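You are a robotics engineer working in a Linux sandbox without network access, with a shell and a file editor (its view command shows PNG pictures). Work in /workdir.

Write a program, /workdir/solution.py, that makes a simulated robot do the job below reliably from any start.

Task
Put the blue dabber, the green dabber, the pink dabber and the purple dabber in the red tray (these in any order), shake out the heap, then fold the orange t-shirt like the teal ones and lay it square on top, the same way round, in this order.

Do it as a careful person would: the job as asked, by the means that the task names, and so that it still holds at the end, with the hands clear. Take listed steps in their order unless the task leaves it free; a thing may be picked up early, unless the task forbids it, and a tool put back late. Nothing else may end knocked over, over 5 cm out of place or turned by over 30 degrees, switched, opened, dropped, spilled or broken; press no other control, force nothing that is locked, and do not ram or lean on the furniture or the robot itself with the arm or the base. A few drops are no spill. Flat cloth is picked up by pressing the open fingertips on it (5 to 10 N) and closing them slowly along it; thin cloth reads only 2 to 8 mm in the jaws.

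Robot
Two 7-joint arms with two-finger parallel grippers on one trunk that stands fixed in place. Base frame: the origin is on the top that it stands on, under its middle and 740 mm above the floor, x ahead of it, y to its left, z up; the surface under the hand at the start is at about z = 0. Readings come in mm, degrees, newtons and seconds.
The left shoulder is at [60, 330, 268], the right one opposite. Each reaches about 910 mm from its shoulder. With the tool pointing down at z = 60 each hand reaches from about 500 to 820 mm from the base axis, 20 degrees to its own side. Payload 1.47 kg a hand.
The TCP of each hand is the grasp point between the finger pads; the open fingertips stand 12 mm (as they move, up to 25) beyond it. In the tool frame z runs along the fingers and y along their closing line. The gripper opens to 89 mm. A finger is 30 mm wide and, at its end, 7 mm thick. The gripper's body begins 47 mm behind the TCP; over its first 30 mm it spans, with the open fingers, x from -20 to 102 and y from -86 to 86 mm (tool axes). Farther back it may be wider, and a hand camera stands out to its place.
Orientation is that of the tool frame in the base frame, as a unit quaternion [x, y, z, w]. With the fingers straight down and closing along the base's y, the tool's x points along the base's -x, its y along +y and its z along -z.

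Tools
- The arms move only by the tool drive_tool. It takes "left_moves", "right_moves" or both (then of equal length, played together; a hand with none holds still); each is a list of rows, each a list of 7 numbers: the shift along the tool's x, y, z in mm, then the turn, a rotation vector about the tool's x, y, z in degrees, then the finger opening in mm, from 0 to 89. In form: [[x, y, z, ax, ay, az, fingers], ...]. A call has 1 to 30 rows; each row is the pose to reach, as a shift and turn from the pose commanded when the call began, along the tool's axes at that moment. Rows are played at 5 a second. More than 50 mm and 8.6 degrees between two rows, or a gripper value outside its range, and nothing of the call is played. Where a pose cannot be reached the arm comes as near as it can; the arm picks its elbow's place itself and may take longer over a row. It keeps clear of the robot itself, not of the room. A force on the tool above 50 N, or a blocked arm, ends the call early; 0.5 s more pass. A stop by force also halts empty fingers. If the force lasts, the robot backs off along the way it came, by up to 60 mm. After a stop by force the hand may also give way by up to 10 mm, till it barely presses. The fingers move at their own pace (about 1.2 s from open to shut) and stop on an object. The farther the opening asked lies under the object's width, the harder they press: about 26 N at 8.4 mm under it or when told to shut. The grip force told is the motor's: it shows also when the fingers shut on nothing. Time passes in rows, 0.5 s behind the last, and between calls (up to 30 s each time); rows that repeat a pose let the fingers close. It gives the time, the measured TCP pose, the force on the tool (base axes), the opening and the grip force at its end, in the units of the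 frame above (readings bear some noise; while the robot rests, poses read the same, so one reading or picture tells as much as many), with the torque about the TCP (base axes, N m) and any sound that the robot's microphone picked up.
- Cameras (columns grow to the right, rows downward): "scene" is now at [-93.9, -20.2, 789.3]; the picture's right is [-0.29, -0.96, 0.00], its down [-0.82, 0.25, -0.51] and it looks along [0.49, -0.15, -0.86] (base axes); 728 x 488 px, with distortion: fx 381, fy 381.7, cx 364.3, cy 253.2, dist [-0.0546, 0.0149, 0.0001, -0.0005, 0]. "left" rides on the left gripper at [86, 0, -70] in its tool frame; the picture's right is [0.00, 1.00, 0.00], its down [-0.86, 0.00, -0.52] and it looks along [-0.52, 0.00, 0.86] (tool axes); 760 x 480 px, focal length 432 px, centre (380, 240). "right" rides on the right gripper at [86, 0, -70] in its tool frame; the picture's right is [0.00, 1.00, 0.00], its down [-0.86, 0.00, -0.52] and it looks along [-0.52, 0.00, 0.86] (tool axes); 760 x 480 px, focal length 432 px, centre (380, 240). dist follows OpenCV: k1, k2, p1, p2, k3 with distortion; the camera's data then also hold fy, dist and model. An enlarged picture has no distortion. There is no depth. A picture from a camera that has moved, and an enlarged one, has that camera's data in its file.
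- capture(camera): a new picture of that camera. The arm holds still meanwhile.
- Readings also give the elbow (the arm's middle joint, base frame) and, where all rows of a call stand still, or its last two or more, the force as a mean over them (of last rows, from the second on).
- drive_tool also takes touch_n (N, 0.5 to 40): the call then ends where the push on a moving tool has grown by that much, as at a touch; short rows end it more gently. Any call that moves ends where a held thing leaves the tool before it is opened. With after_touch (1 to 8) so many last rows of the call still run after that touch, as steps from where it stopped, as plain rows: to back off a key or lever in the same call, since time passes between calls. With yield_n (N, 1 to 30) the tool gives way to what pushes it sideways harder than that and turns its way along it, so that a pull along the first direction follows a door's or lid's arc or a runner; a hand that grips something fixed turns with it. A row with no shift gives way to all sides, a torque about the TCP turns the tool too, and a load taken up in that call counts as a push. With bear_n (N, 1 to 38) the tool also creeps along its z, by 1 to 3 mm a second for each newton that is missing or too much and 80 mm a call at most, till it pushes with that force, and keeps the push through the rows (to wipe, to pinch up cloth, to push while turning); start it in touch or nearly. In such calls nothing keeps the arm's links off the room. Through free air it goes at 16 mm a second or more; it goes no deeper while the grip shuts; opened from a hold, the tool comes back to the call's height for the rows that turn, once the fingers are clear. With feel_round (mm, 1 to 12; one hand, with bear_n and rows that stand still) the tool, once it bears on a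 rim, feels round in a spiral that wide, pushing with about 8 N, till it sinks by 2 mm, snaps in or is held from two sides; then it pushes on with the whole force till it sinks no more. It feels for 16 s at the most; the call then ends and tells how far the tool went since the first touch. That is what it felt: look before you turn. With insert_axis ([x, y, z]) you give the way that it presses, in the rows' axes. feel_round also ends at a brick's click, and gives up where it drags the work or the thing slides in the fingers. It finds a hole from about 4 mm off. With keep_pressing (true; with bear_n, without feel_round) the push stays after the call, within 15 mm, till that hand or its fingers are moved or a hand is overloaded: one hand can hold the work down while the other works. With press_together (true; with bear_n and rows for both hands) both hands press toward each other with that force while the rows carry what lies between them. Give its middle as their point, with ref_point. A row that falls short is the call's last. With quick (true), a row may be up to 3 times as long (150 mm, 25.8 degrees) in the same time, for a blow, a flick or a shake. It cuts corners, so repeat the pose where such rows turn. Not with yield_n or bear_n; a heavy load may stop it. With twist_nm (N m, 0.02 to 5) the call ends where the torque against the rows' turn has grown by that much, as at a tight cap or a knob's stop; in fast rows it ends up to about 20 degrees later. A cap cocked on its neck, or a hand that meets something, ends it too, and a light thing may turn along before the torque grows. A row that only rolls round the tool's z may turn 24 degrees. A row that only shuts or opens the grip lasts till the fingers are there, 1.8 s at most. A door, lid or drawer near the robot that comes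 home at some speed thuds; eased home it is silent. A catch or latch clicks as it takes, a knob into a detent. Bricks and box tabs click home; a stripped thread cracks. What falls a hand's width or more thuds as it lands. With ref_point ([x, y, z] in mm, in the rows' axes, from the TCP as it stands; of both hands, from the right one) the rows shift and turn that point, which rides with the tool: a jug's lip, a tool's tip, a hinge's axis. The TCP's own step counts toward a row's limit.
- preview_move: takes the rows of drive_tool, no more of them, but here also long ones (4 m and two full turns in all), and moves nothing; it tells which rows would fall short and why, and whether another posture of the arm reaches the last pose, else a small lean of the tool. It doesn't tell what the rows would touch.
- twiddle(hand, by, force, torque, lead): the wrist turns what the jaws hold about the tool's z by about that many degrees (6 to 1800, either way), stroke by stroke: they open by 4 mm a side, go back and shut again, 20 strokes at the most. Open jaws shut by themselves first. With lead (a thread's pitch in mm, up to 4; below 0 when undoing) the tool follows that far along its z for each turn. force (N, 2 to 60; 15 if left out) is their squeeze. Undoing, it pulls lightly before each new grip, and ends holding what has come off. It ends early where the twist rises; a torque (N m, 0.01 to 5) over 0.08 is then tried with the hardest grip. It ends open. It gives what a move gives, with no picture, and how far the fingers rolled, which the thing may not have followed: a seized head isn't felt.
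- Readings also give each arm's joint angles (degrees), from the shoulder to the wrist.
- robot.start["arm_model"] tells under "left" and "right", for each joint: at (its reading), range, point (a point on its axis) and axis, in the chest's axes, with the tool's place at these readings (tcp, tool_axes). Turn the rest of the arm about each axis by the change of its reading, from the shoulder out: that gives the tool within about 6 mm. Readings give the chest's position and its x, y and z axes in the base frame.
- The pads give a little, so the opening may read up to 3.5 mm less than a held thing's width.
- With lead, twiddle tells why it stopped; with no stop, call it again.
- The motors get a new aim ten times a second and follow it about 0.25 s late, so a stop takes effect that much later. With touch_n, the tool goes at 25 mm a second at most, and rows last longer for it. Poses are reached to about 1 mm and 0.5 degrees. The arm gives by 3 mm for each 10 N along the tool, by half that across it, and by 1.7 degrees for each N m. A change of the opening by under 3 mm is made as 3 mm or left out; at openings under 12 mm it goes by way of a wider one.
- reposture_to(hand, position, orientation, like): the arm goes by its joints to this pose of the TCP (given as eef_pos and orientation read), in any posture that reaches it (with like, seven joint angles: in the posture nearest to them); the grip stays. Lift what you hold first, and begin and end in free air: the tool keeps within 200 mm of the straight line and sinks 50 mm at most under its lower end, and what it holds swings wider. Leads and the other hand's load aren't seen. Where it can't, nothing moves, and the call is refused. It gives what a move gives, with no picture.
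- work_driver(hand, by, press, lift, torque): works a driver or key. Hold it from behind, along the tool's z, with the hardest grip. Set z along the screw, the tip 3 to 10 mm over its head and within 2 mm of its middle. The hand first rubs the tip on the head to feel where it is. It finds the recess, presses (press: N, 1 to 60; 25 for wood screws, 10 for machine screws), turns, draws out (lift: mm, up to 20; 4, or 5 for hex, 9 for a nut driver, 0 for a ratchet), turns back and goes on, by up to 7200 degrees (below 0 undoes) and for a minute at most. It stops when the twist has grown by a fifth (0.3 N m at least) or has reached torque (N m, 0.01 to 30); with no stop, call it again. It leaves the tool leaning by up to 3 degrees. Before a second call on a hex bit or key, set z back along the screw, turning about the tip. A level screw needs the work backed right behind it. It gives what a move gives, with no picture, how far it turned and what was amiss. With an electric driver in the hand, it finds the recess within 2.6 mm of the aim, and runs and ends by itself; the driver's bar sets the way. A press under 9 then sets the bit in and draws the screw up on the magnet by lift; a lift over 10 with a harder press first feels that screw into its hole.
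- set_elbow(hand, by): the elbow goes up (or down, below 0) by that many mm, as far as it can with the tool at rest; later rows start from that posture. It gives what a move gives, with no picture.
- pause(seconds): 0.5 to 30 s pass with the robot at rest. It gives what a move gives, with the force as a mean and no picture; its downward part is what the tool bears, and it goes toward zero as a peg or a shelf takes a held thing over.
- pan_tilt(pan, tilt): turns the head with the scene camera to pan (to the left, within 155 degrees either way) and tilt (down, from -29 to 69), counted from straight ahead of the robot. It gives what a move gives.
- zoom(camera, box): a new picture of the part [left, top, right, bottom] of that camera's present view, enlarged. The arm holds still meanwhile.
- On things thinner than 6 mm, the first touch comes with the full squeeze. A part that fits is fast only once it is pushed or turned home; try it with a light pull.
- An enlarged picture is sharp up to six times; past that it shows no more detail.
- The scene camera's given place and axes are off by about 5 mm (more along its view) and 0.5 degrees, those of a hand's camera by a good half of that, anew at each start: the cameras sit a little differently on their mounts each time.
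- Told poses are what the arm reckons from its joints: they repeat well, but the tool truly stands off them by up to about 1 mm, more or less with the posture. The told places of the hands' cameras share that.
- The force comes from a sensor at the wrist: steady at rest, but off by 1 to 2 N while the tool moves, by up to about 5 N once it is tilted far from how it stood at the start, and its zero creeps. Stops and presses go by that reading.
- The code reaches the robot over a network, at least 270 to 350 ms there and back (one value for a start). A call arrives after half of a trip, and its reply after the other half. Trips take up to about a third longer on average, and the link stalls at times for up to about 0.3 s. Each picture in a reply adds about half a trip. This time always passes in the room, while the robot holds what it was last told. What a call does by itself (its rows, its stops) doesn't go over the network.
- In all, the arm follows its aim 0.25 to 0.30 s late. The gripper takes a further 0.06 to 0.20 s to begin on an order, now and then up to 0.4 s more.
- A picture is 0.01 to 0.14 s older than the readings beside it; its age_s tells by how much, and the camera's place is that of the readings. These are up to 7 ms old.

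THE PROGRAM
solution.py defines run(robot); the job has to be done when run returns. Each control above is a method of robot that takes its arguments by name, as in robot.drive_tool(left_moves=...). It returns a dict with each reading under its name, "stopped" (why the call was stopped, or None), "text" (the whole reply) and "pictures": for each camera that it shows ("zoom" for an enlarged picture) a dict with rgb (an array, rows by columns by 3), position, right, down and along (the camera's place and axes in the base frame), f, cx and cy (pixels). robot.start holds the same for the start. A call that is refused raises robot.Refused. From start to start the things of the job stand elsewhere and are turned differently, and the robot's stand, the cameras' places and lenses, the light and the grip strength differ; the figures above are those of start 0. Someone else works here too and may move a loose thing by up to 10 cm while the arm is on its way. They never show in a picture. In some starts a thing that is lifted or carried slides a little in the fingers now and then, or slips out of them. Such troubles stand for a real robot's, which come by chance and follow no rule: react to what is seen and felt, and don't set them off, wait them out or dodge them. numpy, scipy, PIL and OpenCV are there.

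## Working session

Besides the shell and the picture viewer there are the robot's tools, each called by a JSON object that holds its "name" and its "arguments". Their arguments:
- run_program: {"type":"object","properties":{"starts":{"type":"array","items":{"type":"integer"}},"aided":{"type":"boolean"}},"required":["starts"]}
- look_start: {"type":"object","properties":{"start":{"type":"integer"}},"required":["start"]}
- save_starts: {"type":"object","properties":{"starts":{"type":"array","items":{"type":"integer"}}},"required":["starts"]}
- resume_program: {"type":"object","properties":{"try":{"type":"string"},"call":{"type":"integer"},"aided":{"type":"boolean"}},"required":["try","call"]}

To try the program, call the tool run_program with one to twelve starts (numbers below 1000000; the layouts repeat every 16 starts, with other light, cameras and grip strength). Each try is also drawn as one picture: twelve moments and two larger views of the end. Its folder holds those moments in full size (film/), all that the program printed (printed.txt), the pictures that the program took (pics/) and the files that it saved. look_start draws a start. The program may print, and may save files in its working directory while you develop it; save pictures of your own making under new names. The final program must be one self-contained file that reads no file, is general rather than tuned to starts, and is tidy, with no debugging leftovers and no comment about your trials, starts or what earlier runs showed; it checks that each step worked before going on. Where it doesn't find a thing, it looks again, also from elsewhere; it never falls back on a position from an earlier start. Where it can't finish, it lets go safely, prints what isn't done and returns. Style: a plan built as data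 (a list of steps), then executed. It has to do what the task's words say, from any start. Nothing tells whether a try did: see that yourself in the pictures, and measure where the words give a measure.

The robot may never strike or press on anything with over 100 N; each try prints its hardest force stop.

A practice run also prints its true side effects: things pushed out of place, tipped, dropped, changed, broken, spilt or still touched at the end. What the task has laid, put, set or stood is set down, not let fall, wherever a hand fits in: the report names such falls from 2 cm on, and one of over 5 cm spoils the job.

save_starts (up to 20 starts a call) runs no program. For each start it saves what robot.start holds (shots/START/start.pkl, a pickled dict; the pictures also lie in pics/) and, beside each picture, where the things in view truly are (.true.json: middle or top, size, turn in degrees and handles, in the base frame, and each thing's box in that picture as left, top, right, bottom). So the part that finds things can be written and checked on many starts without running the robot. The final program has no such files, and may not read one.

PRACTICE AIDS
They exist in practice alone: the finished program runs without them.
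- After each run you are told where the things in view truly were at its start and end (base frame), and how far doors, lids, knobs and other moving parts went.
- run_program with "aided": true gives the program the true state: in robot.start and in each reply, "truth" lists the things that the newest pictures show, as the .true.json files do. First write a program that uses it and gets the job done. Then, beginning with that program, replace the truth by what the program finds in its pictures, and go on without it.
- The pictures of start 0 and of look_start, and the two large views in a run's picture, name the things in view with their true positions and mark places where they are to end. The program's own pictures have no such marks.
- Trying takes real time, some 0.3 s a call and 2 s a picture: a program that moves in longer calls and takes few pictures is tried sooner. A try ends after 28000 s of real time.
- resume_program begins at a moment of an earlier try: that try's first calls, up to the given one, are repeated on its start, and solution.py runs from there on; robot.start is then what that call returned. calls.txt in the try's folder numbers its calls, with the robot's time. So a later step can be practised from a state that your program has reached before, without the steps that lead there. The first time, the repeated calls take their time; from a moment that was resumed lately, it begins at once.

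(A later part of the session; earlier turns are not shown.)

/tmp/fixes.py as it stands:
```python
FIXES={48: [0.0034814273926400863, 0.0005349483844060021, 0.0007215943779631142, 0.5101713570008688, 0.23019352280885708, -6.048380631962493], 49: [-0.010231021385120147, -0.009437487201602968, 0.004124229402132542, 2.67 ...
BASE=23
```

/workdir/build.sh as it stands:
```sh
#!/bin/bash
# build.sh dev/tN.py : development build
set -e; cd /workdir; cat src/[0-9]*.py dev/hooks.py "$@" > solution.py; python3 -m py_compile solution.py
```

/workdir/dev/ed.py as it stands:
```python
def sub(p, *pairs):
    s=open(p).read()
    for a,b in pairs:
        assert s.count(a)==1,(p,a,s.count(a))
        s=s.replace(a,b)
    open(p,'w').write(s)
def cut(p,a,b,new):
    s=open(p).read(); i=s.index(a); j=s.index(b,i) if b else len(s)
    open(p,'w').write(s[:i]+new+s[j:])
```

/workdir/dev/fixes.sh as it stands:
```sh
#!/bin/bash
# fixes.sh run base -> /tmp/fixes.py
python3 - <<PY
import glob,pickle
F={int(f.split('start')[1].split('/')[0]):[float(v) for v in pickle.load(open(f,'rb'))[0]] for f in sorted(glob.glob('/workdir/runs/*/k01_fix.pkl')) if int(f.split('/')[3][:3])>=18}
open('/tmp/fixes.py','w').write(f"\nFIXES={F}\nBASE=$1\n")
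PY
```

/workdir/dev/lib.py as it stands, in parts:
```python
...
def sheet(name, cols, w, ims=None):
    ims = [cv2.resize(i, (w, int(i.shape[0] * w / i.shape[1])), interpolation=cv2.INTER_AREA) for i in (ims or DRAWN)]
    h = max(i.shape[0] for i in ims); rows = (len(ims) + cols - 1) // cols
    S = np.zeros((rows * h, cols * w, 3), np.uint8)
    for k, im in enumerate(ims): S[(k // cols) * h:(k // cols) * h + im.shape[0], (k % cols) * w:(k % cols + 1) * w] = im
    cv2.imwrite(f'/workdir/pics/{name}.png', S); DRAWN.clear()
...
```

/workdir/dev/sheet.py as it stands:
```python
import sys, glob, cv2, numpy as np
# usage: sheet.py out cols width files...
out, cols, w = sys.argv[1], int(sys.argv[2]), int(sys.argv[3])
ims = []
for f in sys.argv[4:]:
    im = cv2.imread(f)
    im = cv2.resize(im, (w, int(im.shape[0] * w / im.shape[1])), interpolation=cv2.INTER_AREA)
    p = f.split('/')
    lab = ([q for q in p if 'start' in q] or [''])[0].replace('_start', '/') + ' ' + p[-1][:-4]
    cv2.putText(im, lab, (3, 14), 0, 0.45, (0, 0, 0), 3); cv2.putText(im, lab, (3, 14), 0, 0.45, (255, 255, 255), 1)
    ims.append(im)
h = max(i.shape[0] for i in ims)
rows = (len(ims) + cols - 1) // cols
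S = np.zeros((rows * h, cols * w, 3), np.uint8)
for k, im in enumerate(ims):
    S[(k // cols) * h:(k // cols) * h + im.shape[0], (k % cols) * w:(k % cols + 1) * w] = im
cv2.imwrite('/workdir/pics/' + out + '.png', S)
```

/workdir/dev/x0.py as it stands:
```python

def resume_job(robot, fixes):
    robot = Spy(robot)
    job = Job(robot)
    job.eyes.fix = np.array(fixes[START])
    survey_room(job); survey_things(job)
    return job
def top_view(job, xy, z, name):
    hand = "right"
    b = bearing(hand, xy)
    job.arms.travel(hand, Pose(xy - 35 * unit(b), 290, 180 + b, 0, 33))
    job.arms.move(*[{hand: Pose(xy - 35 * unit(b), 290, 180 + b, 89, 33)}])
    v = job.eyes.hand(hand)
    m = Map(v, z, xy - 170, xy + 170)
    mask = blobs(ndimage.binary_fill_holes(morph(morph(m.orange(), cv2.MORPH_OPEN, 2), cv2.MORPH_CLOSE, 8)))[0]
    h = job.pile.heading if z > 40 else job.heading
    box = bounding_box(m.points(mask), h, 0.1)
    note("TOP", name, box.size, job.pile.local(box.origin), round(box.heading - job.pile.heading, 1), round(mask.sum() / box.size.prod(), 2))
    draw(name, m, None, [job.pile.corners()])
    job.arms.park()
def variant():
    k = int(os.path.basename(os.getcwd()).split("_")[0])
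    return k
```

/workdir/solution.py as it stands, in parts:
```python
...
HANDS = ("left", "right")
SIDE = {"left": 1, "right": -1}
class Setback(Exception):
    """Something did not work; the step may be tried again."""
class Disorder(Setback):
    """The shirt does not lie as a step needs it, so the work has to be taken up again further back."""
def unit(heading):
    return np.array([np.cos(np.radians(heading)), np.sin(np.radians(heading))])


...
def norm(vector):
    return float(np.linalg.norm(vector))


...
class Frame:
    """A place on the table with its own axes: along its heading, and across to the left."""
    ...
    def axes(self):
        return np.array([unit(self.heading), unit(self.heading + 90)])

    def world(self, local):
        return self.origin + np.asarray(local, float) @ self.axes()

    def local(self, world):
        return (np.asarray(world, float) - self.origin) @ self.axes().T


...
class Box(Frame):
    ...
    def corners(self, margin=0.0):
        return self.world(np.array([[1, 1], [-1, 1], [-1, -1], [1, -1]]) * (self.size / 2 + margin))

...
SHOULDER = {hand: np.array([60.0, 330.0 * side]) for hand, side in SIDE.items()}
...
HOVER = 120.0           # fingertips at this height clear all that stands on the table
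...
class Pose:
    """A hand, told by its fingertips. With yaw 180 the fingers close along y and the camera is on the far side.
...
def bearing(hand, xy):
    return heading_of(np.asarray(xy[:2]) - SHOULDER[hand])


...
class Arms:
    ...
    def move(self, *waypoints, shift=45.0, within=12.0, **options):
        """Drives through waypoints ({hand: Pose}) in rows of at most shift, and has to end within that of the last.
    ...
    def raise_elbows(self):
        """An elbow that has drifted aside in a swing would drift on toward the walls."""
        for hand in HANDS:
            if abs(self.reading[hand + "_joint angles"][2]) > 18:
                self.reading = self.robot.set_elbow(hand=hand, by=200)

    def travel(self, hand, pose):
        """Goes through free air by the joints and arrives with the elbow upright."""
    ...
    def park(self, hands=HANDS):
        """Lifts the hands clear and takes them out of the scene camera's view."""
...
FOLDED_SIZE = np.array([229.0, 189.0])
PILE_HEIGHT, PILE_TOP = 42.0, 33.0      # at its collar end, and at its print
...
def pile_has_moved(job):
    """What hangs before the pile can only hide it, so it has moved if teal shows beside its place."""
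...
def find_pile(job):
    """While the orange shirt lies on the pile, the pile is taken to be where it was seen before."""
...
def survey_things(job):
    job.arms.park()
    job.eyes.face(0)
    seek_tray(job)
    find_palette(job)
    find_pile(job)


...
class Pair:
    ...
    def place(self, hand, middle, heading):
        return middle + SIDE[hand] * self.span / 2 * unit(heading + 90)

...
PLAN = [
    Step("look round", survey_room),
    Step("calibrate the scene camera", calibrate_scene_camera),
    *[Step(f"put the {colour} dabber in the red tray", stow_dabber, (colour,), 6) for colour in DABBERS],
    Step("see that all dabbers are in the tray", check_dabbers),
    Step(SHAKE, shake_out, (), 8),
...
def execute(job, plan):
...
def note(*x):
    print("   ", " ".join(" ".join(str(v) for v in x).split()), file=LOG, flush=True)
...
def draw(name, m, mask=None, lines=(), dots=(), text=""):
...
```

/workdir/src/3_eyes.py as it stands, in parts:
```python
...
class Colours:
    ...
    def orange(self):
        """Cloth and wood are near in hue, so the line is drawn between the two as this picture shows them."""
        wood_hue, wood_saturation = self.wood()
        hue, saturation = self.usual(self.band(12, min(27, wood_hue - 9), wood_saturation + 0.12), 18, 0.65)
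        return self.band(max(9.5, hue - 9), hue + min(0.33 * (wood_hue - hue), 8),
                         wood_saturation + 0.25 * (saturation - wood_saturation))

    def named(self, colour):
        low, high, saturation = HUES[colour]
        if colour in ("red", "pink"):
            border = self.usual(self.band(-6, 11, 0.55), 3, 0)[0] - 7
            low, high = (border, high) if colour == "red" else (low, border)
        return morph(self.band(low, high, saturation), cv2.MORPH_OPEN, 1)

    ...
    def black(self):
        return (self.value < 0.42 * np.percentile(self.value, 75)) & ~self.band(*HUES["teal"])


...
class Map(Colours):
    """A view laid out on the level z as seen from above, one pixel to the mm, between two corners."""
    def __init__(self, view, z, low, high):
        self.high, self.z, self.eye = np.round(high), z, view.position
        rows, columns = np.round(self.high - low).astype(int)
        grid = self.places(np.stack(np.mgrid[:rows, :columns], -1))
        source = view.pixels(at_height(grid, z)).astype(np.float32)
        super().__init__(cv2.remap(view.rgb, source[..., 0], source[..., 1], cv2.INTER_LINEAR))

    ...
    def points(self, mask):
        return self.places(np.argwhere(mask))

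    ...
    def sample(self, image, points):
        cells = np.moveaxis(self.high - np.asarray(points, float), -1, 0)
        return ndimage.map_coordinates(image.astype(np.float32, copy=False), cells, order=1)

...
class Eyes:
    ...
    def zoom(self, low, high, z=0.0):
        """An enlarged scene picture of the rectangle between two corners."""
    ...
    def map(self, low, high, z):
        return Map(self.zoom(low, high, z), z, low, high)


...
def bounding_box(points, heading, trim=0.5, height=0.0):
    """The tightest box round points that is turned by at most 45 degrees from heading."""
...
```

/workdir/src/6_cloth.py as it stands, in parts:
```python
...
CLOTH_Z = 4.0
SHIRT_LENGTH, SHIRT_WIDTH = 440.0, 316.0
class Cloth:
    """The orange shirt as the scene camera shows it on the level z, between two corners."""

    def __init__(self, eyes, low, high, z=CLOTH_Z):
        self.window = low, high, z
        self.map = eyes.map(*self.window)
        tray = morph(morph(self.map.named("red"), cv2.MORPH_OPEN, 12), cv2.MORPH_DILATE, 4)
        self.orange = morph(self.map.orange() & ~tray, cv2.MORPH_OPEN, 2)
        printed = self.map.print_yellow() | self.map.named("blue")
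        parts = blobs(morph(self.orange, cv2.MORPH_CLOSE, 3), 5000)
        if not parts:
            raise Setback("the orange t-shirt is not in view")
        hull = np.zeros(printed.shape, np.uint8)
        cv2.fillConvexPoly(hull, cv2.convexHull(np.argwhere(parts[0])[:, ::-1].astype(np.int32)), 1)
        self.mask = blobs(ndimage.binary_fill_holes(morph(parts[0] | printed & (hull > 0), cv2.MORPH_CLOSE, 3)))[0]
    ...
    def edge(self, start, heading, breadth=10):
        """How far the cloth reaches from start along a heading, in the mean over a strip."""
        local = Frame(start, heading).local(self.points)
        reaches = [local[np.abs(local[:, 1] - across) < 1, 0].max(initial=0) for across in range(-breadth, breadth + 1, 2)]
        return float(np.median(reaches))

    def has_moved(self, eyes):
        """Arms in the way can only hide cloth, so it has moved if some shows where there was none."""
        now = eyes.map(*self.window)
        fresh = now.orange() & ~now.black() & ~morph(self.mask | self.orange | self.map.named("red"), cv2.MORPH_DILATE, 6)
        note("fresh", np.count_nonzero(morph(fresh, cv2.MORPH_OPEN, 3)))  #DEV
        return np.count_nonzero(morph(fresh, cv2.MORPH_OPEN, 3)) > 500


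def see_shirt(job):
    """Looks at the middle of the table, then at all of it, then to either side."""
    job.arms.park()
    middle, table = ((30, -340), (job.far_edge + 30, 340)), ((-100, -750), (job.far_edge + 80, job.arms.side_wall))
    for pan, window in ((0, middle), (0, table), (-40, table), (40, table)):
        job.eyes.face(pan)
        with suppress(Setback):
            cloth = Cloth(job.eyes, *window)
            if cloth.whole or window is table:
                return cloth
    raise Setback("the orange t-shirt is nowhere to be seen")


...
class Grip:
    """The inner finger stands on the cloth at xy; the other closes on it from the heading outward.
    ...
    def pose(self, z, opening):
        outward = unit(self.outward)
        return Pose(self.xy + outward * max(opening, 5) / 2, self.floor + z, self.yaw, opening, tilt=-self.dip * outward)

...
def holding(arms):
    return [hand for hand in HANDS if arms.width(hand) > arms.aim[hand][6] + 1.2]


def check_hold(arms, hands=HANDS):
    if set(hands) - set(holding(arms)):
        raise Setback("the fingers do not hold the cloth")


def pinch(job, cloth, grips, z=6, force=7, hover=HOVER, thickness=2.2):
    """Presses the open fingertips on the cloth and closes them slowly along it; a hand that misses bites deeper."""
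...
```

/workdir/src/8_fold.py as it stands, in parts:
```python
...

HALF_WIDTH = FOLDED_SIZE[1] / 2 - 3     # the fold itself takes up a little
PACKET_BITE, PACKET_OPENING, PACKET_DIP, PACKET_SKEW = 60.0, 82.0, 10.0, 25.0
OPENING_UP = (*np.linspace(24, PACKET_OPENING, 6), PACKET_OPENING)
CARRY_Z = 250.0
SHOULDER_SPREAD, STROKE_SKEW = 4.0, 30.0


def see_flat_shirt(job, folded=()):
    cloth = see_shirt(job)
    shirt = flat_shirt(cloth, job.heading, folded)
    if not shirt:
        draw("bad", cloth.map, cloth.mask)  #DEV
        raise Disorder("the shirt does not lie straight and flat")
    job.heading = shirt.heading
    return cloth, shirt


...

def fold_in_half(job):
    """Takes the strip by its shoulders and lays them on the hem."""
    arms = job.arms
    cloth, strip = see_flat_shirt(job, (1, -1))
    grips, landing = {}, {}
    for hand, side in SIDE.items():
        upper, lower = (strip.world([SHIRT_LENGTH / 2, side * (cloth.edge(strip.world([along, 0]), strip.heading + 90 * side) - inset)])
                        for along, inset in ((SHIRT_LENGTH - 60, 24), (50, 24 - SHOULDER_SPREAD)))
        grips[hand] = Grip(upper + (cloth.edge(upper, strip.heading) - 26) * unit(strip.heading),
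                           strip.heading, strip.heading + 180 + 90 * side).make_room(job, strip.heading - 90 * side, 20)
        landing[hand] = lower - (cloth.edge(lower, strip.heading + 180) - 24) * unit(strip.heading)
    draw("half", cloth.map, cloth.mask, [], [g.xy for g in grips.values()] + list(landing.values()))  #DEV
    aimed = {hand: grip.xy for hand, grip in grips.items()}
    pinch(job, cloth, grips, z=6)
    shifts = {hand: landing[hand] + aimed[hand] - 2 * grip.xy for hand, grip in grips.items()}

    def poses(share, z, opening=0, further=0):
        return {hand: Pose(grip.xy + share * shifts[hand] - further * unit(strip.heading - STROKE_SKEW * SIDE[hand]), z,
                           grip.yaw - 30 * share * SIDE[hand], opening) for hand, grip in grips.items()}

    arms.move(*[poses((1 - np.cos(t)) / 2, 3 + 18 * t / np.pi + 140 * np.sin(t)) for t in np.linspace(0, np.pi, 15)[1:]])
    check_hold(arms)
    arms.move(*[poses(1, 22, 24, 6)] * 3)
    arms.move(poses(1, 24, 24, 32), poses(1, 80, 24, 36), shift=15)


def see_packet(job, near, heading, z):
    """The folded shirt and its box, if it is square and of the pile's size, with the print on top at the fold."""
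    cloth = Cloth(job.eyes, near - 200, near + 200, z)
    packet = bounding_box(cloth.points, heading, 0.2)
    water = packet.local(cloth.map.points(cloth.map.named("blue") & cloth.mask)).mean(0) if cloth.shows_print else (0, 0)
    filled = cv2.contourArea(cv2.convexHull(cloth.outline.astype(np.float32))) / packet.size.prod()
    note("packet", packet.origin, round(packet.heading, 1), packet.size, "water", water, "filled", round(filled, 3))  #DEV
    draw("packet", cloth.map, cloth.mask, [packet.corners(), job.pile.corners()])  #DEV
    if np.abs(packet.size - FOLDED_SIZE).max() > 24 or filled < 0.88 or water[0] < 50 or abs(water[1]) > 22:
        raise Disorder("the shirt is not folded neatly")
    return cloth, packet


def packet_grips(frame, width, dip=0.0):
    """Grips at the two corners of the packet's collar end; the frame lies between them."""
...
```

```bash
cd /workdir; for d in runs/02[3-5]_*; do echo $d; grep -E "variant|TOP|truth" $d/log.txt | sed 's/corners.*//' | cut -c1-160; ls $d/d*png | xargs -n1 basename | tr '\n' ' '; done;  python3 dev/sheet.py a 6 300 runs/023*/d*_{table,hang,pile}.png runs/023*/d*_{table,hang,pile}.png  runs/024*/d*_{arc,table,pile}.png runs/025*/d*_{arc,table,pile}.png
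```

```text
runs/023_start65
    truth [[117, -6, 6], [108, 43, 17], [428, -21, 15], [449, -19, 20]] neck [527.0, -30.0, 2.0] open 0.54 top 38.0 mid [325.0, -12.0, 8.0] 
    variant 0 /workdir/runs/023_start65
    truth [[498, -52, 19], [511, -6, 7], [429, -22, 14], [450, -22, 12]] neck [526.0, -30.0, 2.0] open 0.28 top 36.0 mid [409.0, -22.0, 13.0] 
    TOP table [225.2 198.6] [ 139. -344.4] 2.9 0.93
    truth [[415, 308, 264], [435, 346, 260], [421, 335, 169], [418, 338, 191]] neck [446.0, 327.0, 271.0] open 0.09 top 279.0 mid [434.0, 328.0, 170.0] 
    TOP pile [214.9 207.9] [-7.8 -0.2] 6.0 0.83
    truth [[237, 331, 48], [244, 375, 56], [349, 344, 53], [328, 352, 53]] neck [237.0, 353.0, 58.0] open 0.3 top 83.0 mid [343.0, 340.0, 55.0] 
d01_table.png d02_packet.png d03_hang.png d04_pile.png runs/024_start65
    truth [[117, -6, 6], [108, 43, 17], [428, -21, 15], [449, -19, 20]] neck [527.0, -30.0, 2.0] open 0.54 top 38.0 mid [325.0, -12.0, 8.0] 
    variant 1 /workdir/runs/024_start65
    truth [[122, -4, 6], [114, 45, 17], [401, -23, 27], [380, -15, 32]] neck [386.0, -14.0, 69.0] open 0.41 top 72.0 mid [311.0, -12.0, 14.0] 
    truth [[122, -4, 6], [114, 45, 17], [337, -20, 28], [329, -15, 11]] neck [301.0, -4.0, 80.0] open 0.36 top 83.0 mid [287.0, -10.0, 19.0] 
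    truth [[122, -4, 6], [114, 45, 17], [271, -11, 8], [311, -21, 6]] neck [216.0, 5.0, 78.0] open 0.31 top 81.0 mid [251.0, -7.0, 21.0] 
    truth [[122, -4, 6], [114, 45, 17], [230, -6, 5], [265, -18, 12]] neck [148.0, 13.0, 66.0] open 0.27 top 68.0 mid [218.0, -3.0, 22.0] 
    truth [[120, -4, 6], [113, 39, 13], [213, -2, 5], [239, -23, 10]] neck [79.0, 15.0, 2.0] open 0.26 top 59.0 mid [195.0, -1.0, 18.0] 
    TOP table [214. 192.6] [ -99.2 -359. ] 5.1 0.93
    truth [[174, -10, 108], [179, 36, 125], [218, -6, 31], [244, -30, 18]] neck [148.0, 16.0, 127.0] open 0.18 top 150.0 mid [229.0, -6.0, 60.0] 
    truth [[407, 315, 239], [418, 357, 256], [410, 323, 157], [424, 298, 128]] neck [385.0, 341.0, 261.0] open 0.1 top 282.0 mid [435.0, 321.0, 174.0] 
    TOP pile [209.3 193.8] [11.6 -8.3] 0.2 0.91
    truth [[271, 335, 47], [278, 381, 61], [373, 330, 46], [396, 297, 54]] neck [242.0, 361.0, 43.0] open 0.26 top 93.0 mid [353.0, 331.0, 58.0] 
d01_arc.png d02_arc.png d03_arc.png d04_arc.png d05_table.png d06_packet.png d07_lifted.png d08_pile.png runs/025_start65
    truth [[117, -6, 6], [108, 43, 17], [428, -21, 15], [449, -19, 20]] neck [527.0, -30.0, 2.0] open 0.54 top 38.0 mid [325.0, -12.0, 8.0] 
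    variant 2 /workdir/runs/025_start65
    truth [[120, -5, 6], [111, 44, 17], [351, -10, 59], [322, -40, 94]] neck [388.0, -13.0, 173.0] open 0.39 top 186.0 mid [295.0, -9.0, 51.0] 
    truth [[120, -5, 6], [111, 44, 17], [279, 41, 50], [246, -51, 107]] neck [305.0, -3.0, 191.0] open 0.31 top 208.0 mid [262.0, -2.0, 61.0] 
    truth [[120, -5, 6], [111, 44, 17], [206, 70, 28], [161, -67, 91]] neck [224.0, 6.0, 175.0] open 0.27 top 192.0 mid [226.0, 2.0, 55.0] 
    truth [[120, -5, 6], [111, 44, 17], [203, 77, 17], [120, -44, 34]] neck [159.0, 13.0, 126.0] open 0.27 top 143.0 mid [201.0, 6.0, 35.0] 
    truth [[118, -3, 6], [111, 43, 14], [202, 77, 16], [122, -23, 13]] neck [67.0, 20.0, 6.0] open 0.3 top 53.0 mid [190.0, 7.0, 14.0] 
    TOP table [226.8 226.1] [-100.4 -342.9] 1.6 0.89
d01_arc.png d02_arc.png d03_arc.png d04_arc.png d05_table.png d06_packet.png [ WARN:0@0.126] global loadsave.cpp:275 findDecoder imread_('runs/025*/d*_pile.png'): can't open/read file: check file path/integrity
Traceback (most recent call last):
  File "/workdir/dev/sheet.py", line 7, in <module>
    im = cv2.resize(im, (w, int(im.shape[0] * w / im.shape[1])), interpolation=cv2.INTER_AREA)
                                ^^^^^^^^
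AttributeError: 'NoneType' object has no attribute 'shape'
```

View /workdir/pics/a.png

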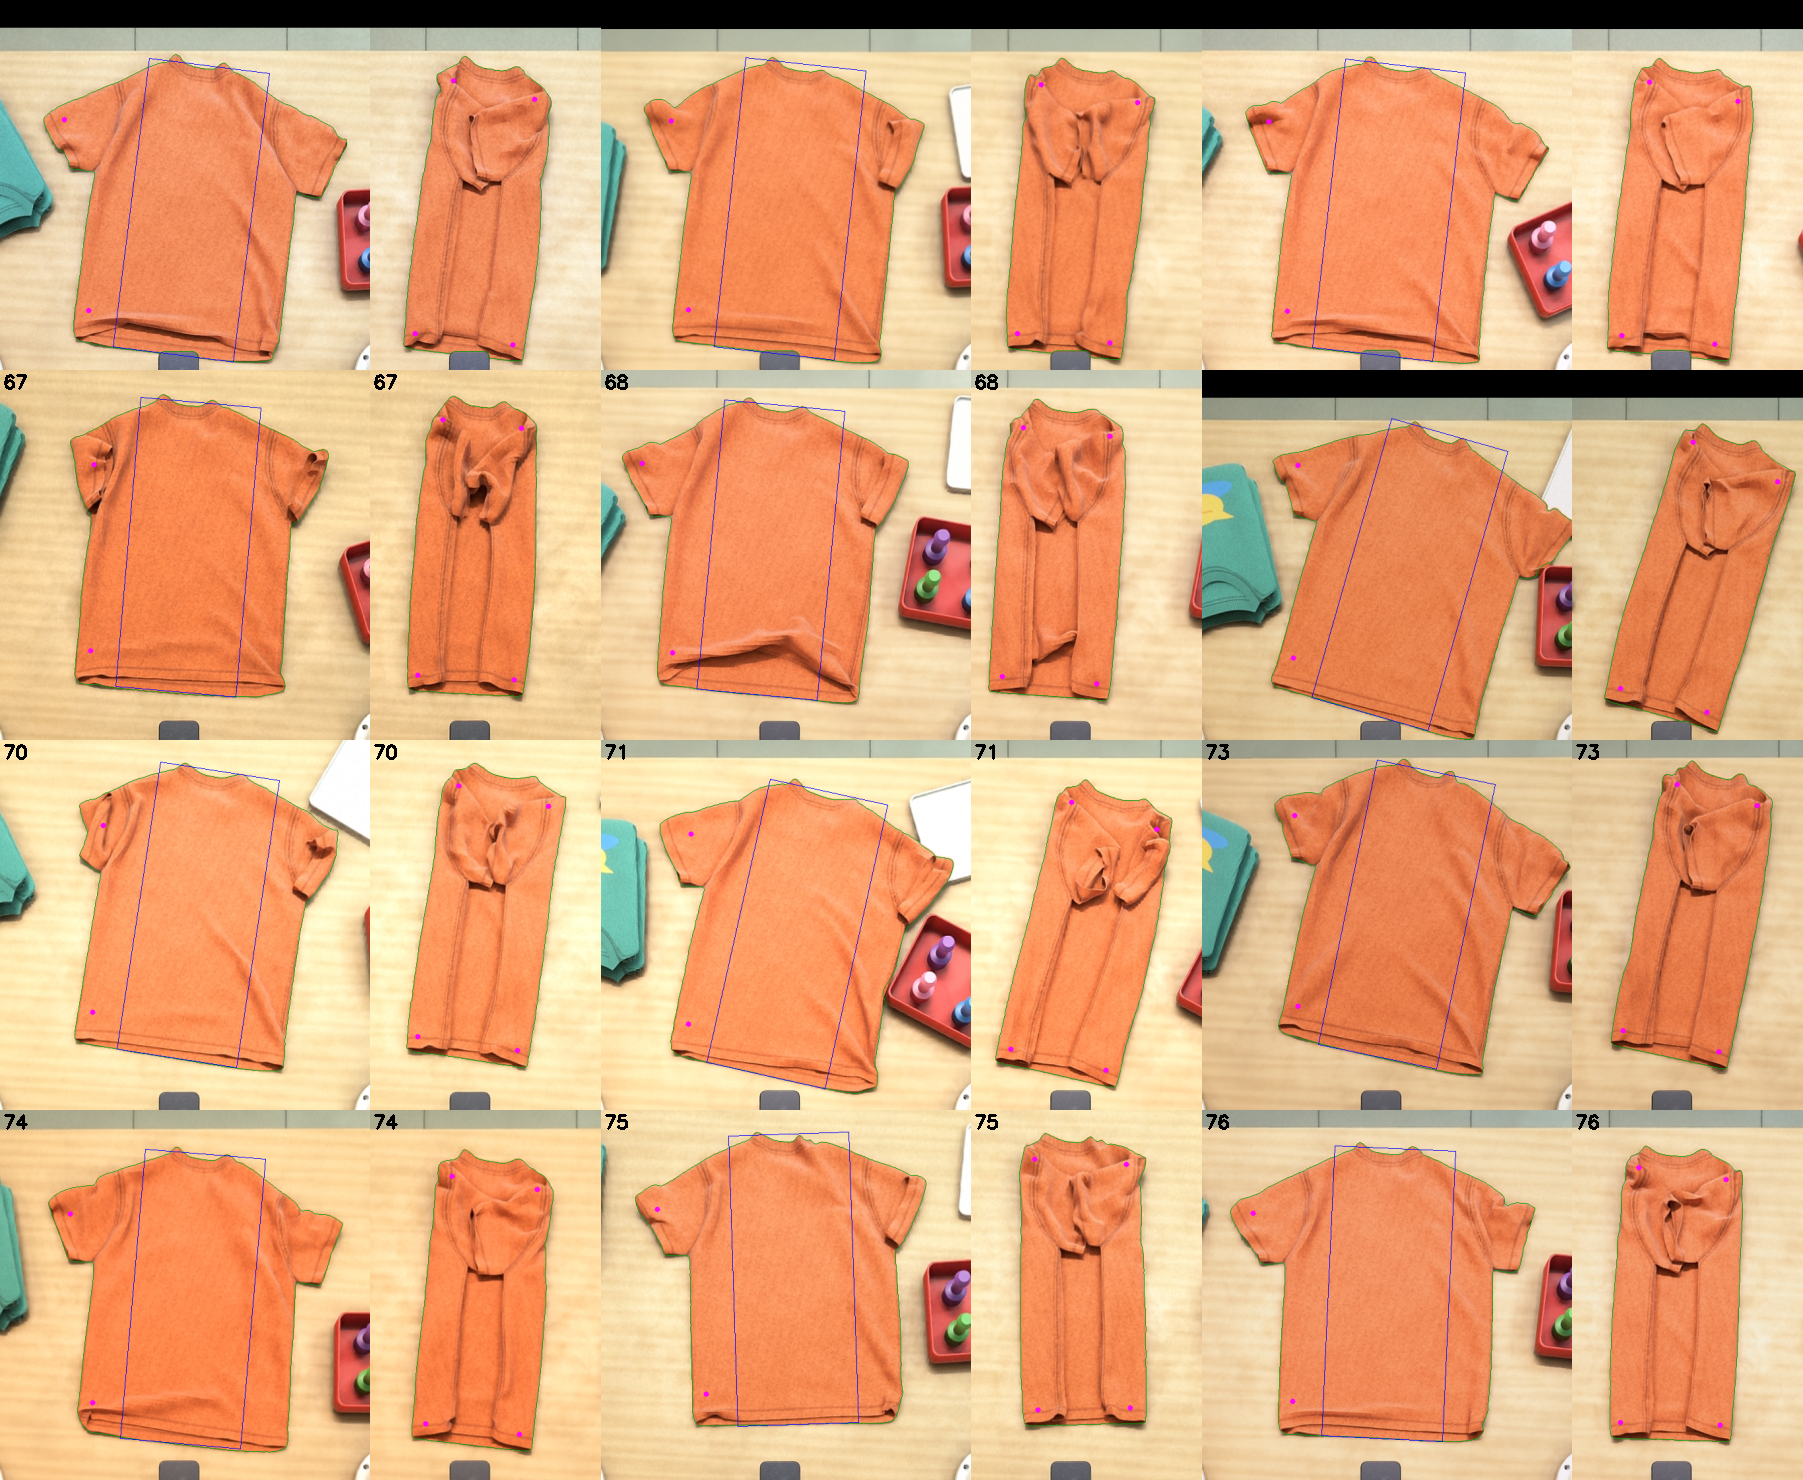

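```bash
cd /workdir; python3 - <<'EOF'
s=open('dev/sheet.py').read()
s=s.replace("    im = cv2.imread(f)\n","    if not os.path.exists(f): continue\n    im = cv2.imread(f)\n").replace("import sys,","import os, sys,").replace("ims = []\n","ims = []\nif os.path.exists('/workdir/pics/' + out + '.png'): os.remove('/workdir/pics/' + out + '.png')\n")
open('dev/sheet.py','w').write(s)
EOF
python3 dev/sheet.py a 3 420 runs/023*/d*_{table,pile,hang}.png  runs/024*/d*_{table,pile}.png runs/025*/d*_table.png
```

```text
(no output)
```

View /workdir/pics/a.png

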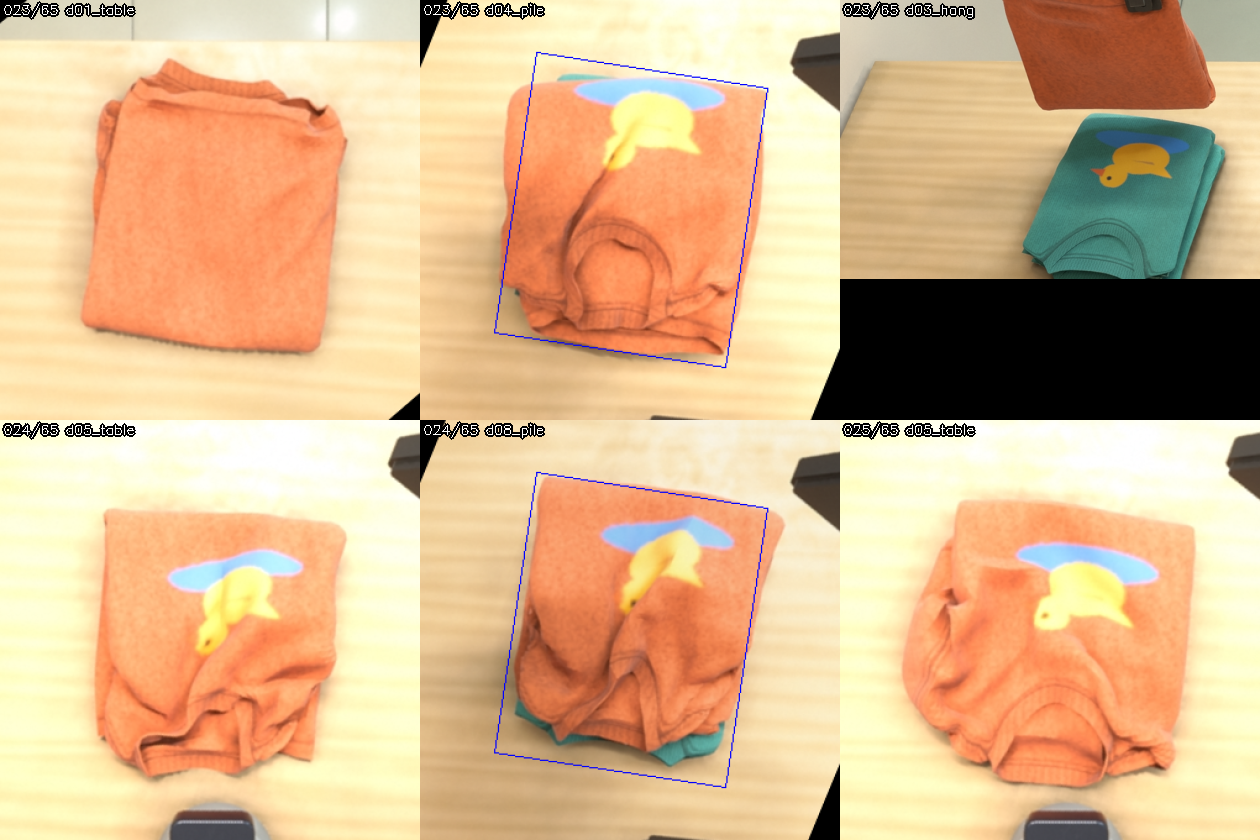

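```bash
cd /workdir && cp -r src /tmp/src_019 && cat > /tmp/e.py <<'EOF'
exec(open('dev/ed.py').read())
# Cloth now takes a map
sub('src/3_eyes.py',
('''        self.high, self.z, self.eye = np.round(high), z, view.position
''','''        self.low, self.high, self.z, self.eye = low, np.round(high), z, view.position
'''))
sub('src/6_cloth.py',
('''    """The orange shirt as the scene camera shows it on the level z, between two corners."""

    def __init__(self, eyes, low, high, z=CLOTH_Z):
        self.window = low, high, z
        self.map = eyes.map(*self.window)
''','''    """The orange shirt as a map shows it."""

    def __init__(self, shown):
        self.map = shown
'''),
('now = eyes.map(*self.window)','now = eyes.map(self.map.low, self.map.high, self.map.z)'),
('Cloth(job.eyes, *window)','Cloth(job.eyes.map(*window, CLOTH_Z))'))
cut('src/8_fold.py','HALF_WIDTH =','def see_flat_shirt','''HALF_WIDTH = FOLDED_SIZE[1] / 2 - 3     # the fold itself takes up a little
HEM_SHORT = 42.0                        # the hem is laid short of the collar, for it slides up as the packet turns over
PACKET_BITE, PACKET_INSET, PACKET_DIP = 56.0, 30.0, 7.0
LIFT_SKEW, LAY_SKEW = 15.0, -22.0
SPREAD = 3.0
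STROKE = (10, 55, 0)
CARRY_Z = 265.0


''')
cut('src/8_fold.py','def fold_in_half',None,'''def fold_in_half(job):
    """Takes the strip by its hem and lays that over the sleeves, which stay where they are."""
    arms = job.arms
    cloth, strip = see_flat_shirt(job, (1, -1))
    back, bite = strip.heading + 180, 34
    lower, upper = ([side * cloth.edge(strip.world([along, 0]), strip.heading + 90 * side, 20) for side in (1, -1)]
                    for along in (50, SHIRT_LENGTH - 90))
    top = np.percentile(strip.local(cloth.points)[:, 0], 99.8)
    grips = {}
    for (hand, side), border in zip(SIDE.items(), lower):
        start = strip.world([100, border - 28 * side])
        grips[hand] = Grip(start + (cloth.edge(start, back) - bite) * unit(back), back - 20 * side, back + 70 * side, 50)
    draw("half", cloth.map, cloth.mask, [], [g.xy for g in grips.values()])  #DEV
    hems = {hand: strip.local(grip.xy)[0] - bite for hand, grip in grips.items()}
    pinch(job, cloth, grips, z=6)

    def poses(share, z, opening=0, further=0):
        result = {}
        for hand, grip in grips.items():
            along = strip.local(grip.xy)[0]
            way = np.array([top - HEM_SHORT + hems[hand] - 2 * along, np.mean(upper) - np.mean(lower)])
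            result[hand] = Pose(grip.xy + (share * way + [further, 0]) @ strip.axes(), z,
                                grip.yaw + 35 * share * SIDE[hand], opening)
        return result

    arms.move(*[poses((1 - np.cos(t)) / 2, 3 + 26 * t / np.pi + 125 * np.sin(t)) for t in np.linspace(0, np.pi, 15)[1:]])
    check_hold(arms)
    arms.move(*[poses(1, 30, 24, 6)] * 3)
    arms.move(poses(1, 32, 24, 38), poses(1, 80, 24, 44), shift=15)


def measure_packet(cloth, heading, size):
    """The box of the folded shirt, if it is square and about that size."""
    packet = bounding_box(cloth.points, heading, 0.1)
    filled = len(cloth.points) / packet.size.prod()
    note("packet", packet.origin, round(packet.heading, 1), packet.size, "filled", round(100 * filled))  #DEV
    draw("packet", cloth.map, cloth.mask, [packet.corners()])  #DEV
    if np.abs(packet.size - size).max() > 24 or filled < 0.82:
        raise Disorder("the shirt is not folded neatly")
    return packet


def lift_packet(job):
    """Pinches all layers at the shoulders and lifts the packet till it hangs.

    Gives its box, and where each hand holds it: how far from the fold, and how far from the middle line.
    """
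    arms = job.arms
    cloth = see_shirt(job, 10)
    packet = measure_packet(cloth, job.heading, FOLDED_SIZE + [8, 0])
    grips = {}
    for hand, side in SIDE.items():
        start = packet.world([0, side * (packet.size[1] / 2 - PACKET_INSET)])
        grips[hand] = Grip(start, packet.heading + LIFT_SKEW * side, packet.heading + 180 + (90 + LIFT_SKEW) * side,
                           PACKET_BITE + 22, dip=PACKET_DIP)
    ahead = np.mean([cloth.edge(grip.xy, packet.heading) for grip in grips.values()]) - PACKET_BITE
    for grip in grips.values():
        grip.xy = grip.xy + ahead * unit(packet.heading)
    pinch(job, cloth, grips, z=16, force=9, thickness=4)

    def poses(back, z, share=0.0):
        return {hand: replace(grip, xy=grip.xy - back * unit(packet.heading)).pose(z, share * grip.opening)
                for hand, grip in grips.items()}

    def left_behind(hand):
        now = Map(job.eyes.hand(hand), CLOTH_Z, packet.origin - 200, packet.origin + 200)
        beneath = packet.world(list(product(np.arange(ahead + 15, ahead + 40, 2), SIDE[hand] * np.arange(0, 90, 4))))
        note("left behind", now.sample(now.orange() & ~now.black(), beneath).mean())  #DEV
        draw("lifted", now, now.orange() & ~now.black(), [beneath[[0, 22, -1, -23]]])  #DEV
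        return now.sample(now.orange() & ~now.black(), beneath).mean() > 0.3

    arms.move(poses(5, 40), poses(55, 110), poses(55, 110))
    if len(holding(arms)) < 2 or any(map(left_behind, HANDS)):
        arms.move(poses(5, 40), *[poses(0, 16, share) for share in np.linspace(0, 1, 8)], poses(0, 16, 1), poses(0, 60, 1))
        raise Setback("the fingers do not hold all layers")
    arms.move(poses(135, 190), poses(155, CARRY_Z))
    check_hold(arms)
    return packet, {hand: packet.local(grip.xy) + [packet.size[0] / 2, 0] for hand, grip in grips.items()}


def lay_on_pile(job):
    """Carries the hanging packet to the pile's far end and draws it onto the pile, which turns it front up."""
    arms = job.arms
    survey_things(job)
    packet, holds = lift_packet(job)
    drop = np.mean([hold[0] for hold in holds.values()])

    def poses(place, ahead, z, opening=0, wider=0.0):
        """The hands as they would hold the packet if it lay front up at that place, but further ahead."""
        return {hand: Pose(place.world([FOLDED_SIZE[0] / 2 - fold + ahead, across + (SPREAD + wider) * SIDE[hand]]), z,
                           place.heading + 180 + (90 + LAY_SKEW) * SIDE[hand], opening)
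                for hand, (fold, across) in holds.items()}

    for _ in range(3):
        pile, start = job.pile, packet.world([-FOLDED_SIZE[0], 0])
        way = [poses(Frame(start + k * (pile.origin - start), packet.heading + k * (pile.heading - packet.heading)),
                     drop + 20, CARRY_Z) for k in np.linspace(0, 1, 7)]
        arms.move(*way[1:])
        check_hold(arms)
        if not pile_has_moved(job):
            break
        arms.move(*way[-2::-1])
        find_pile(job)
    else:
        raise Setback("the pile does not stay in place")
    arms.raise_elbows()
    low = PILE_HEIGHT + 14
    arms.move(poses(pile, drop + 20, low + drop), poses(pile, 24, low + 12), poses(pile, 0, low), shift=25)
    arms.move(*[poses(pile, -4, low, 26)] * 3)
    arms.move(poses(pile, -22, low + STROKE[0], 30, STROKE[2] / 3), poses(pile, -STROKE[1], low + STROKE[0], 30, STROKE[2]), poses(pile, -STROKE[1] - 5, HOVER + 20, 30, STROKE[2]), shift=15)


def look_down(job, xy, z):
    """A map of a place from a hand's camera that is held straight above it."""
    hand = max(HANDS, key=lambda hand: norm(xy - SHOULDER[hand]))
    job.arms.park([other for other in HANDS if other != hand])
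    toward = bearing(hand, xy)
    reach = min(norm(xy - SHOULDER[hand]) - 35, 760)
    above = Pose(SHOULDER[hand] + reach * unit(toward), 290, 180 + toward, 89, 33)
    job.arms.travel(hand, above)
    job.arms.move({hand: above})
    return Map(job.eyes.hand(hand), z, xy - 190, xy + 190)


def check_pile(job):
    """The shirt has to lie within the pile's edges, with its print in the middle at the fold."""
    pile = job.pile
    cloth = Cloth(look_down(job, pile.origin, PILE_HEIGHT + 12))
    draw("pile", cloth.map, None, [pile.corners()])  #DEV
    job.arms.park()
    job.eyes.zoom(pile.origin - 150, pile.origin + 150, 50)  #DEV
    packet = measure_packet(cloth, pile.heading, FOLDED_SIZE)
    water = pile.local(cloth.map.points(cloth.map.named("blue") & cloth.mask)).mean(0) if cloth.shows_print else (0, 0)
    note("final", pile.local(packet.corners()) - pile.local(pile.corners()), "water", water)  #DEV
    if np.abs(pile.local(packet.corners()) - pile.local(pile.corners())).max() > 24 or water[0] < 50 or abs(water[1]) > 22:
        raise Disorder("the shirt does not lie square on the pile")
''')
sub('src/6_cloth.py',('def see_shirt(job):','def see_shirt(job, z=CLOTH_Z):'),('job.eyes.map(*window, CLOTH_Z)','job.eyes.map(*window, z)'))
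EOF
python3 /tmp/e.py
cat > dev/x1.py <<'EOF'

def run(robot):
    global HEM_SHORT, PACKET_BITE, PACKET_DIP, LIFT_SKEW, SPREAD, STROKE
    job = resume_job(robot, FIXES)
    v = (variant() - BASE) % 2
    if v == 1: HEM_SHORT, PACKET_BITE, LIFT_SKEW, SPREAD, STROKE = 34, 46, 0, 6, (4, 55, 12)
    for s in PLAN: s.tries = 1; s.back_to = None
    execute(job, PLAN[-4:-1])
EOF
dev/fixes.sh 26 && ./build.sh /tmp/fixes.py dev/x0.py dev/x1.py && cat > dev/undef.py <<'EOF'
import ast,sys,builtins
t=ast.parse(open(sys.argv[1]).read())
st={n.id for n in ast.walk(t) if isinstance(n,ast.Name) and isinstance(n.ctx,ast.Store)}|{n.name for n in ast.walk(t) if isinstance(n,(ast.FunctionDef,ast.ClassDef,ast.ExceptHandler))}|{n.arg for n in ast.walk(t) if isinstance(n,ast.arg)}|{(n.asname or n.name).split('.')[0] for n in ast.walk(t) if isinstance(n,ast.alias)}
ld={n.id for n in ast.walk(t) if isinstance(n,ast.Name) and isinstance(n.ctx,ast.Load)}
at={n.attr for n in ast.walk(t) if isinstance(n,ast.Attribute)}
print("undefined",ld-st-set(dir(builtins))); print("unused",st-ld-at-{None})
EOF
python3 dev/undef.py solution.py
```

```text
undefined set()
unused {'run', 'keep', 'top_view', '__getattr__'}
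```

{"name": "resume_program", "arguments": {"try": "runs/019_start65", "call": 156, "aided": true}}

```text
start 65: the program ran to its end; ended at 356 s after 48 calls; force stops 0; side effects: none; picture: runs/026_start65/film.png
truly, at the start (base frame, mm): dabber middle [399.0, -312.0, 31.0], turned 99.0 degrees; red tray top [269.0, -328.0, 4.0], turned 93.0 degrees; dabber middle [412.0, -391.0, 31.0], turned 99.0 degrees; dabber middle [470.0, -301.0, 31.0], turned 99.0 degrees; dabber middle [483.0, -380.0, 31.0], turned 99.0 degrees; orange t-shirt middle [295.0, -3.0, 33.0], its own corners (two of the hem, then the upper outer ends) [[369.0, -5.0, 2.0], [305.0, -10.0, 2.0], [254.0, 94.0, 1.0], [352.0, -81.0, 1.0]], the middle of its top edge [206.0, 14.0, 2.0], 20% lying open; white palette middle [441.0, -346.0, 5.0], turned -81.0 degrees; red tray middle [269.0, -328.0, 15.0], turned 93.0 degrees; grey shirt tray middle [95.0, -562.0, 43.0], turned 88.0 degrees
truly, at the end (base frame, mm): dabber middle [238.0, -291.0, 31.0], turned 108.0 degrees; red tray top [269.0, -328.0, 4.0], turned 93.0 degrees; dabber middle [242.0, -365.0, 31.0], turned 98.0 degrees; dabber middle [297.0, -290.0, 31.0], turned 105.0 degrees; dabber middle [302.0, -361.0, 31.0], turned 99.0 degrees; orange t-shirt middle [344.0, 335.0, 55.0], its own corners (two of the hem, then the upper outer ends) [[260.0, 328.0, 52.0], [259.0, 379.0, 53.0], [330.0, 343.0, 52.0], [308.0, 348.0, 53.0]], the middle of its top edge [228.0, 352.0, 43.0], 28% lying open; folded teal t-shirt middle [332.0, 339.0, 31.0], turned 80.0 degrees; white palette middle [441.0, -346.0, 5.0], turned -81.0 degrees; folded teal t-shirt middle [322.0, 342.0, 10.0], turned 78.0 degrees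; red tray middle [269.0, -328.0, 15.0], turned 93.0 degrees
Done.
```

{"name": "resume_program", "arguments": {"try": "runs/019_start65", "call": 156, "aided": true}}

```text
start 65: the program ran to its end; ended at 355 s after 48 calls; force stops 0; side effects: none; picture: runs/027_start65/film.png
truly, at the start (base frame, mm): dabber middle [399.0, -312.0, 31.0], turned 99.0 degrees; red tray top [269.0, -328.0, 4.0], turned 93.0 degrees; dabber middle [412.0, -391.0, 31.0], turned 99.0 degrees; dabber middle [470.0, -301.0, 31.0], turned 99.0 degrees; dabber middle [483.0, -380.0, 31.0], turned 99.0 degrees; orange t-shirt middle [295.0, -3.0, 33.0], its own corners (two of the hem, then the upper outer ends) [[369.0, -5.0, 2.0], [305.0, -10.0, 2.0], [254.0, 94.0, 1.0], [352.0, -81.0, 1.0]], the middle of its top edge [206.0, 14.0, 2.0], 20% lying open; white palette middle [441.0, -346.0, 5.0], turned -81.0 degrees; red tray middle [269.0, -328.0, 15.0], turned 93.0 degrees; grey shirt tray middle [95.0, -562.0, 43.0], turned 88.0 degrees
truly, at the end (base frame, mm): dabber middle [238.0, -291.0, 31.0], turned 108.0 degrees; red tray top [269.0, -328.0, 4.0], turned 93.0 degrees; dabber middle [242.0, -365.0, 31.0], turned 98.0 degrees; dabber middle [297.0, -290.0, 31.0], turned 105.0 degrees; dabber middle [302.0, -361.0, 31.0], turned 99.0 degrees; orange t-shirt middle [343.0, 339.0, 54.0], its own corners (two of the hem, then the upper outer ends) [[266.0, 329.0, 49.0], [249.0, 389.0, 50.0], [330.0, 341.0, 56.0], [325.0, 345.0, 48.0]], the middle of its top edge [232.0, 352.0, 50.0], 29% lying open; folded teal t-shirt middle [332.0, 339.0, 31.0], turned 80.0 degrees; white palette middle [441.0, -346.0, 5.0], turned -81.0 degrees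; folded teal t-shirt middle [322.0, 342.0, 10.0], turned 78.0 degrees; red tray middle [269.0, -328.0, 15.0], turned 93.0 degrees
Done.
```

```bash
cd /workdir; for d in runs/02[67]_*; do echo $d; grep -E "^    (packet|final|left|truth|SETB)|lift_packet" $d/log.txt | sed 's/corners.*//' | cut -c1-160; done;  python3 dev/sheet.py a 3 400 runs/026*/d0{2_packet,3_lifted,5_pile}.png  runs/027*/d0{2_packet,3_lifted,5_pile}.png
```

```text
runs/026_start65
    truth [[117, -6, 6], [108, 43, 17], [428, -21, 15], [449, -19, 20]] neck [527.0, -30.0, 2.0] open 0.54 top 38.0 mid [325.0, -12.0, 8.0] 
    truth [[468, -48, 33], [481, 1, 6], [429, -21, 14], [450, -21, 12]] neck [527.0, -30.0, 2.0] open 0.3 top 46.0 mid [399.0, -21.0, 13.0] 
    packet [409.7 -20.6] -5.0 [239.9 197.5] filled 91
#33 drive lift_packet t=325/138 |l [412,51,129] w8.0 F[0,0,0] e[132,279] j3,133 |r [397,-91,130] w6.0 F[0,0,0] e[106,-300] j5,138 
    left behind 0.0
    left behind 0.0
#36 drive lift_packet t=328/159 |l [312,59,285] w8.0 F[0,-1,0] e[25,347] j7,140 |r [299,-81,285] w6.0 F[0,1,-1] e[-3,-357] j10,147 
    truth [[445, 303, 262], [457, 348, 268], [449, 325, 198], [447, 330, 220]] neck [467.0, 323.0, 282.0] open 0.09 top 289.0 mid [463.0, 320.0, 185.0] 
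    truth [[260, 328, 52], [259, 379, 53], [330, 343, 52], [308, 348, 53]] neck [228.0, 352.0, 43.0] open 0.28 top 79.0 mid [344.0, 335.0, 55.0] 
    packet [333.5 333.5] -5.9 [220.4 204.3] filled 92
    final [[ -7.4 8.9] [ 1.5 -1.7] [ 11.3 -16.7] [ 2.4 -6.2]] water [80.8 -9.6]
runs/027_start65
    truth [[117, -6, 6], [108, 43, 17], [428, -21, 15], [449, -19, 20]] neck [527.0, -30.0, 2.0] open 0.54 top 38.0 mid [325.0, -12.0, 8.0] 
    truth [[479, -47, 22], [492, 2, 6], [429, -22, 14], [449, -20, 12]] neck [527.0, -30.0, 2.0] open 0.29 top 44.0 mid [402.0, -21.0, 13.0] 
    packet [410.6 -20. ] -7.0 [234.1 199.3] filled 90
#33 drive lift_packet t=324/120 |l [422,49,128] w7.5 F[0,-1,0] e[142,272] j3,118 |r [405,-91,129] w4.8 F[0,0,0] e[115,-296] j4,126 
    left behind 0.0
    left behind 0.0
#36 drive lift_packet t=327/139 |l [326,61,290] w7.5 F[0,0,0] e[37,339] j7,124 |r [305,-78,284] w4.8 F[0,0,-1] e[8,-353] j9,135 
    truth [[450, 300, 256], [460, 356, 278], [459, 324, 196], [452, 328, 212]] neck [469.0, 321.0, 274.0] open 0.09 top 282.0 mid [463.0, 322.0, 184.0] 
    truth [[266, 329, 49], [249, 389, 50], [330, 341, 56], [325, 345, 48]] neck [232.0, 352.0, 50.0] open 0.29 top 80.0 mid [343.0, 339.0, 54.0] 
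    packet [332.8 338.7] -5.4 [214.4 209.1] filled 94
    final [[-12.9 17. ] [ 2. 4.8] [ 13.9 -15. ] [ -1. -2.8]] water [78. 1.2]
```

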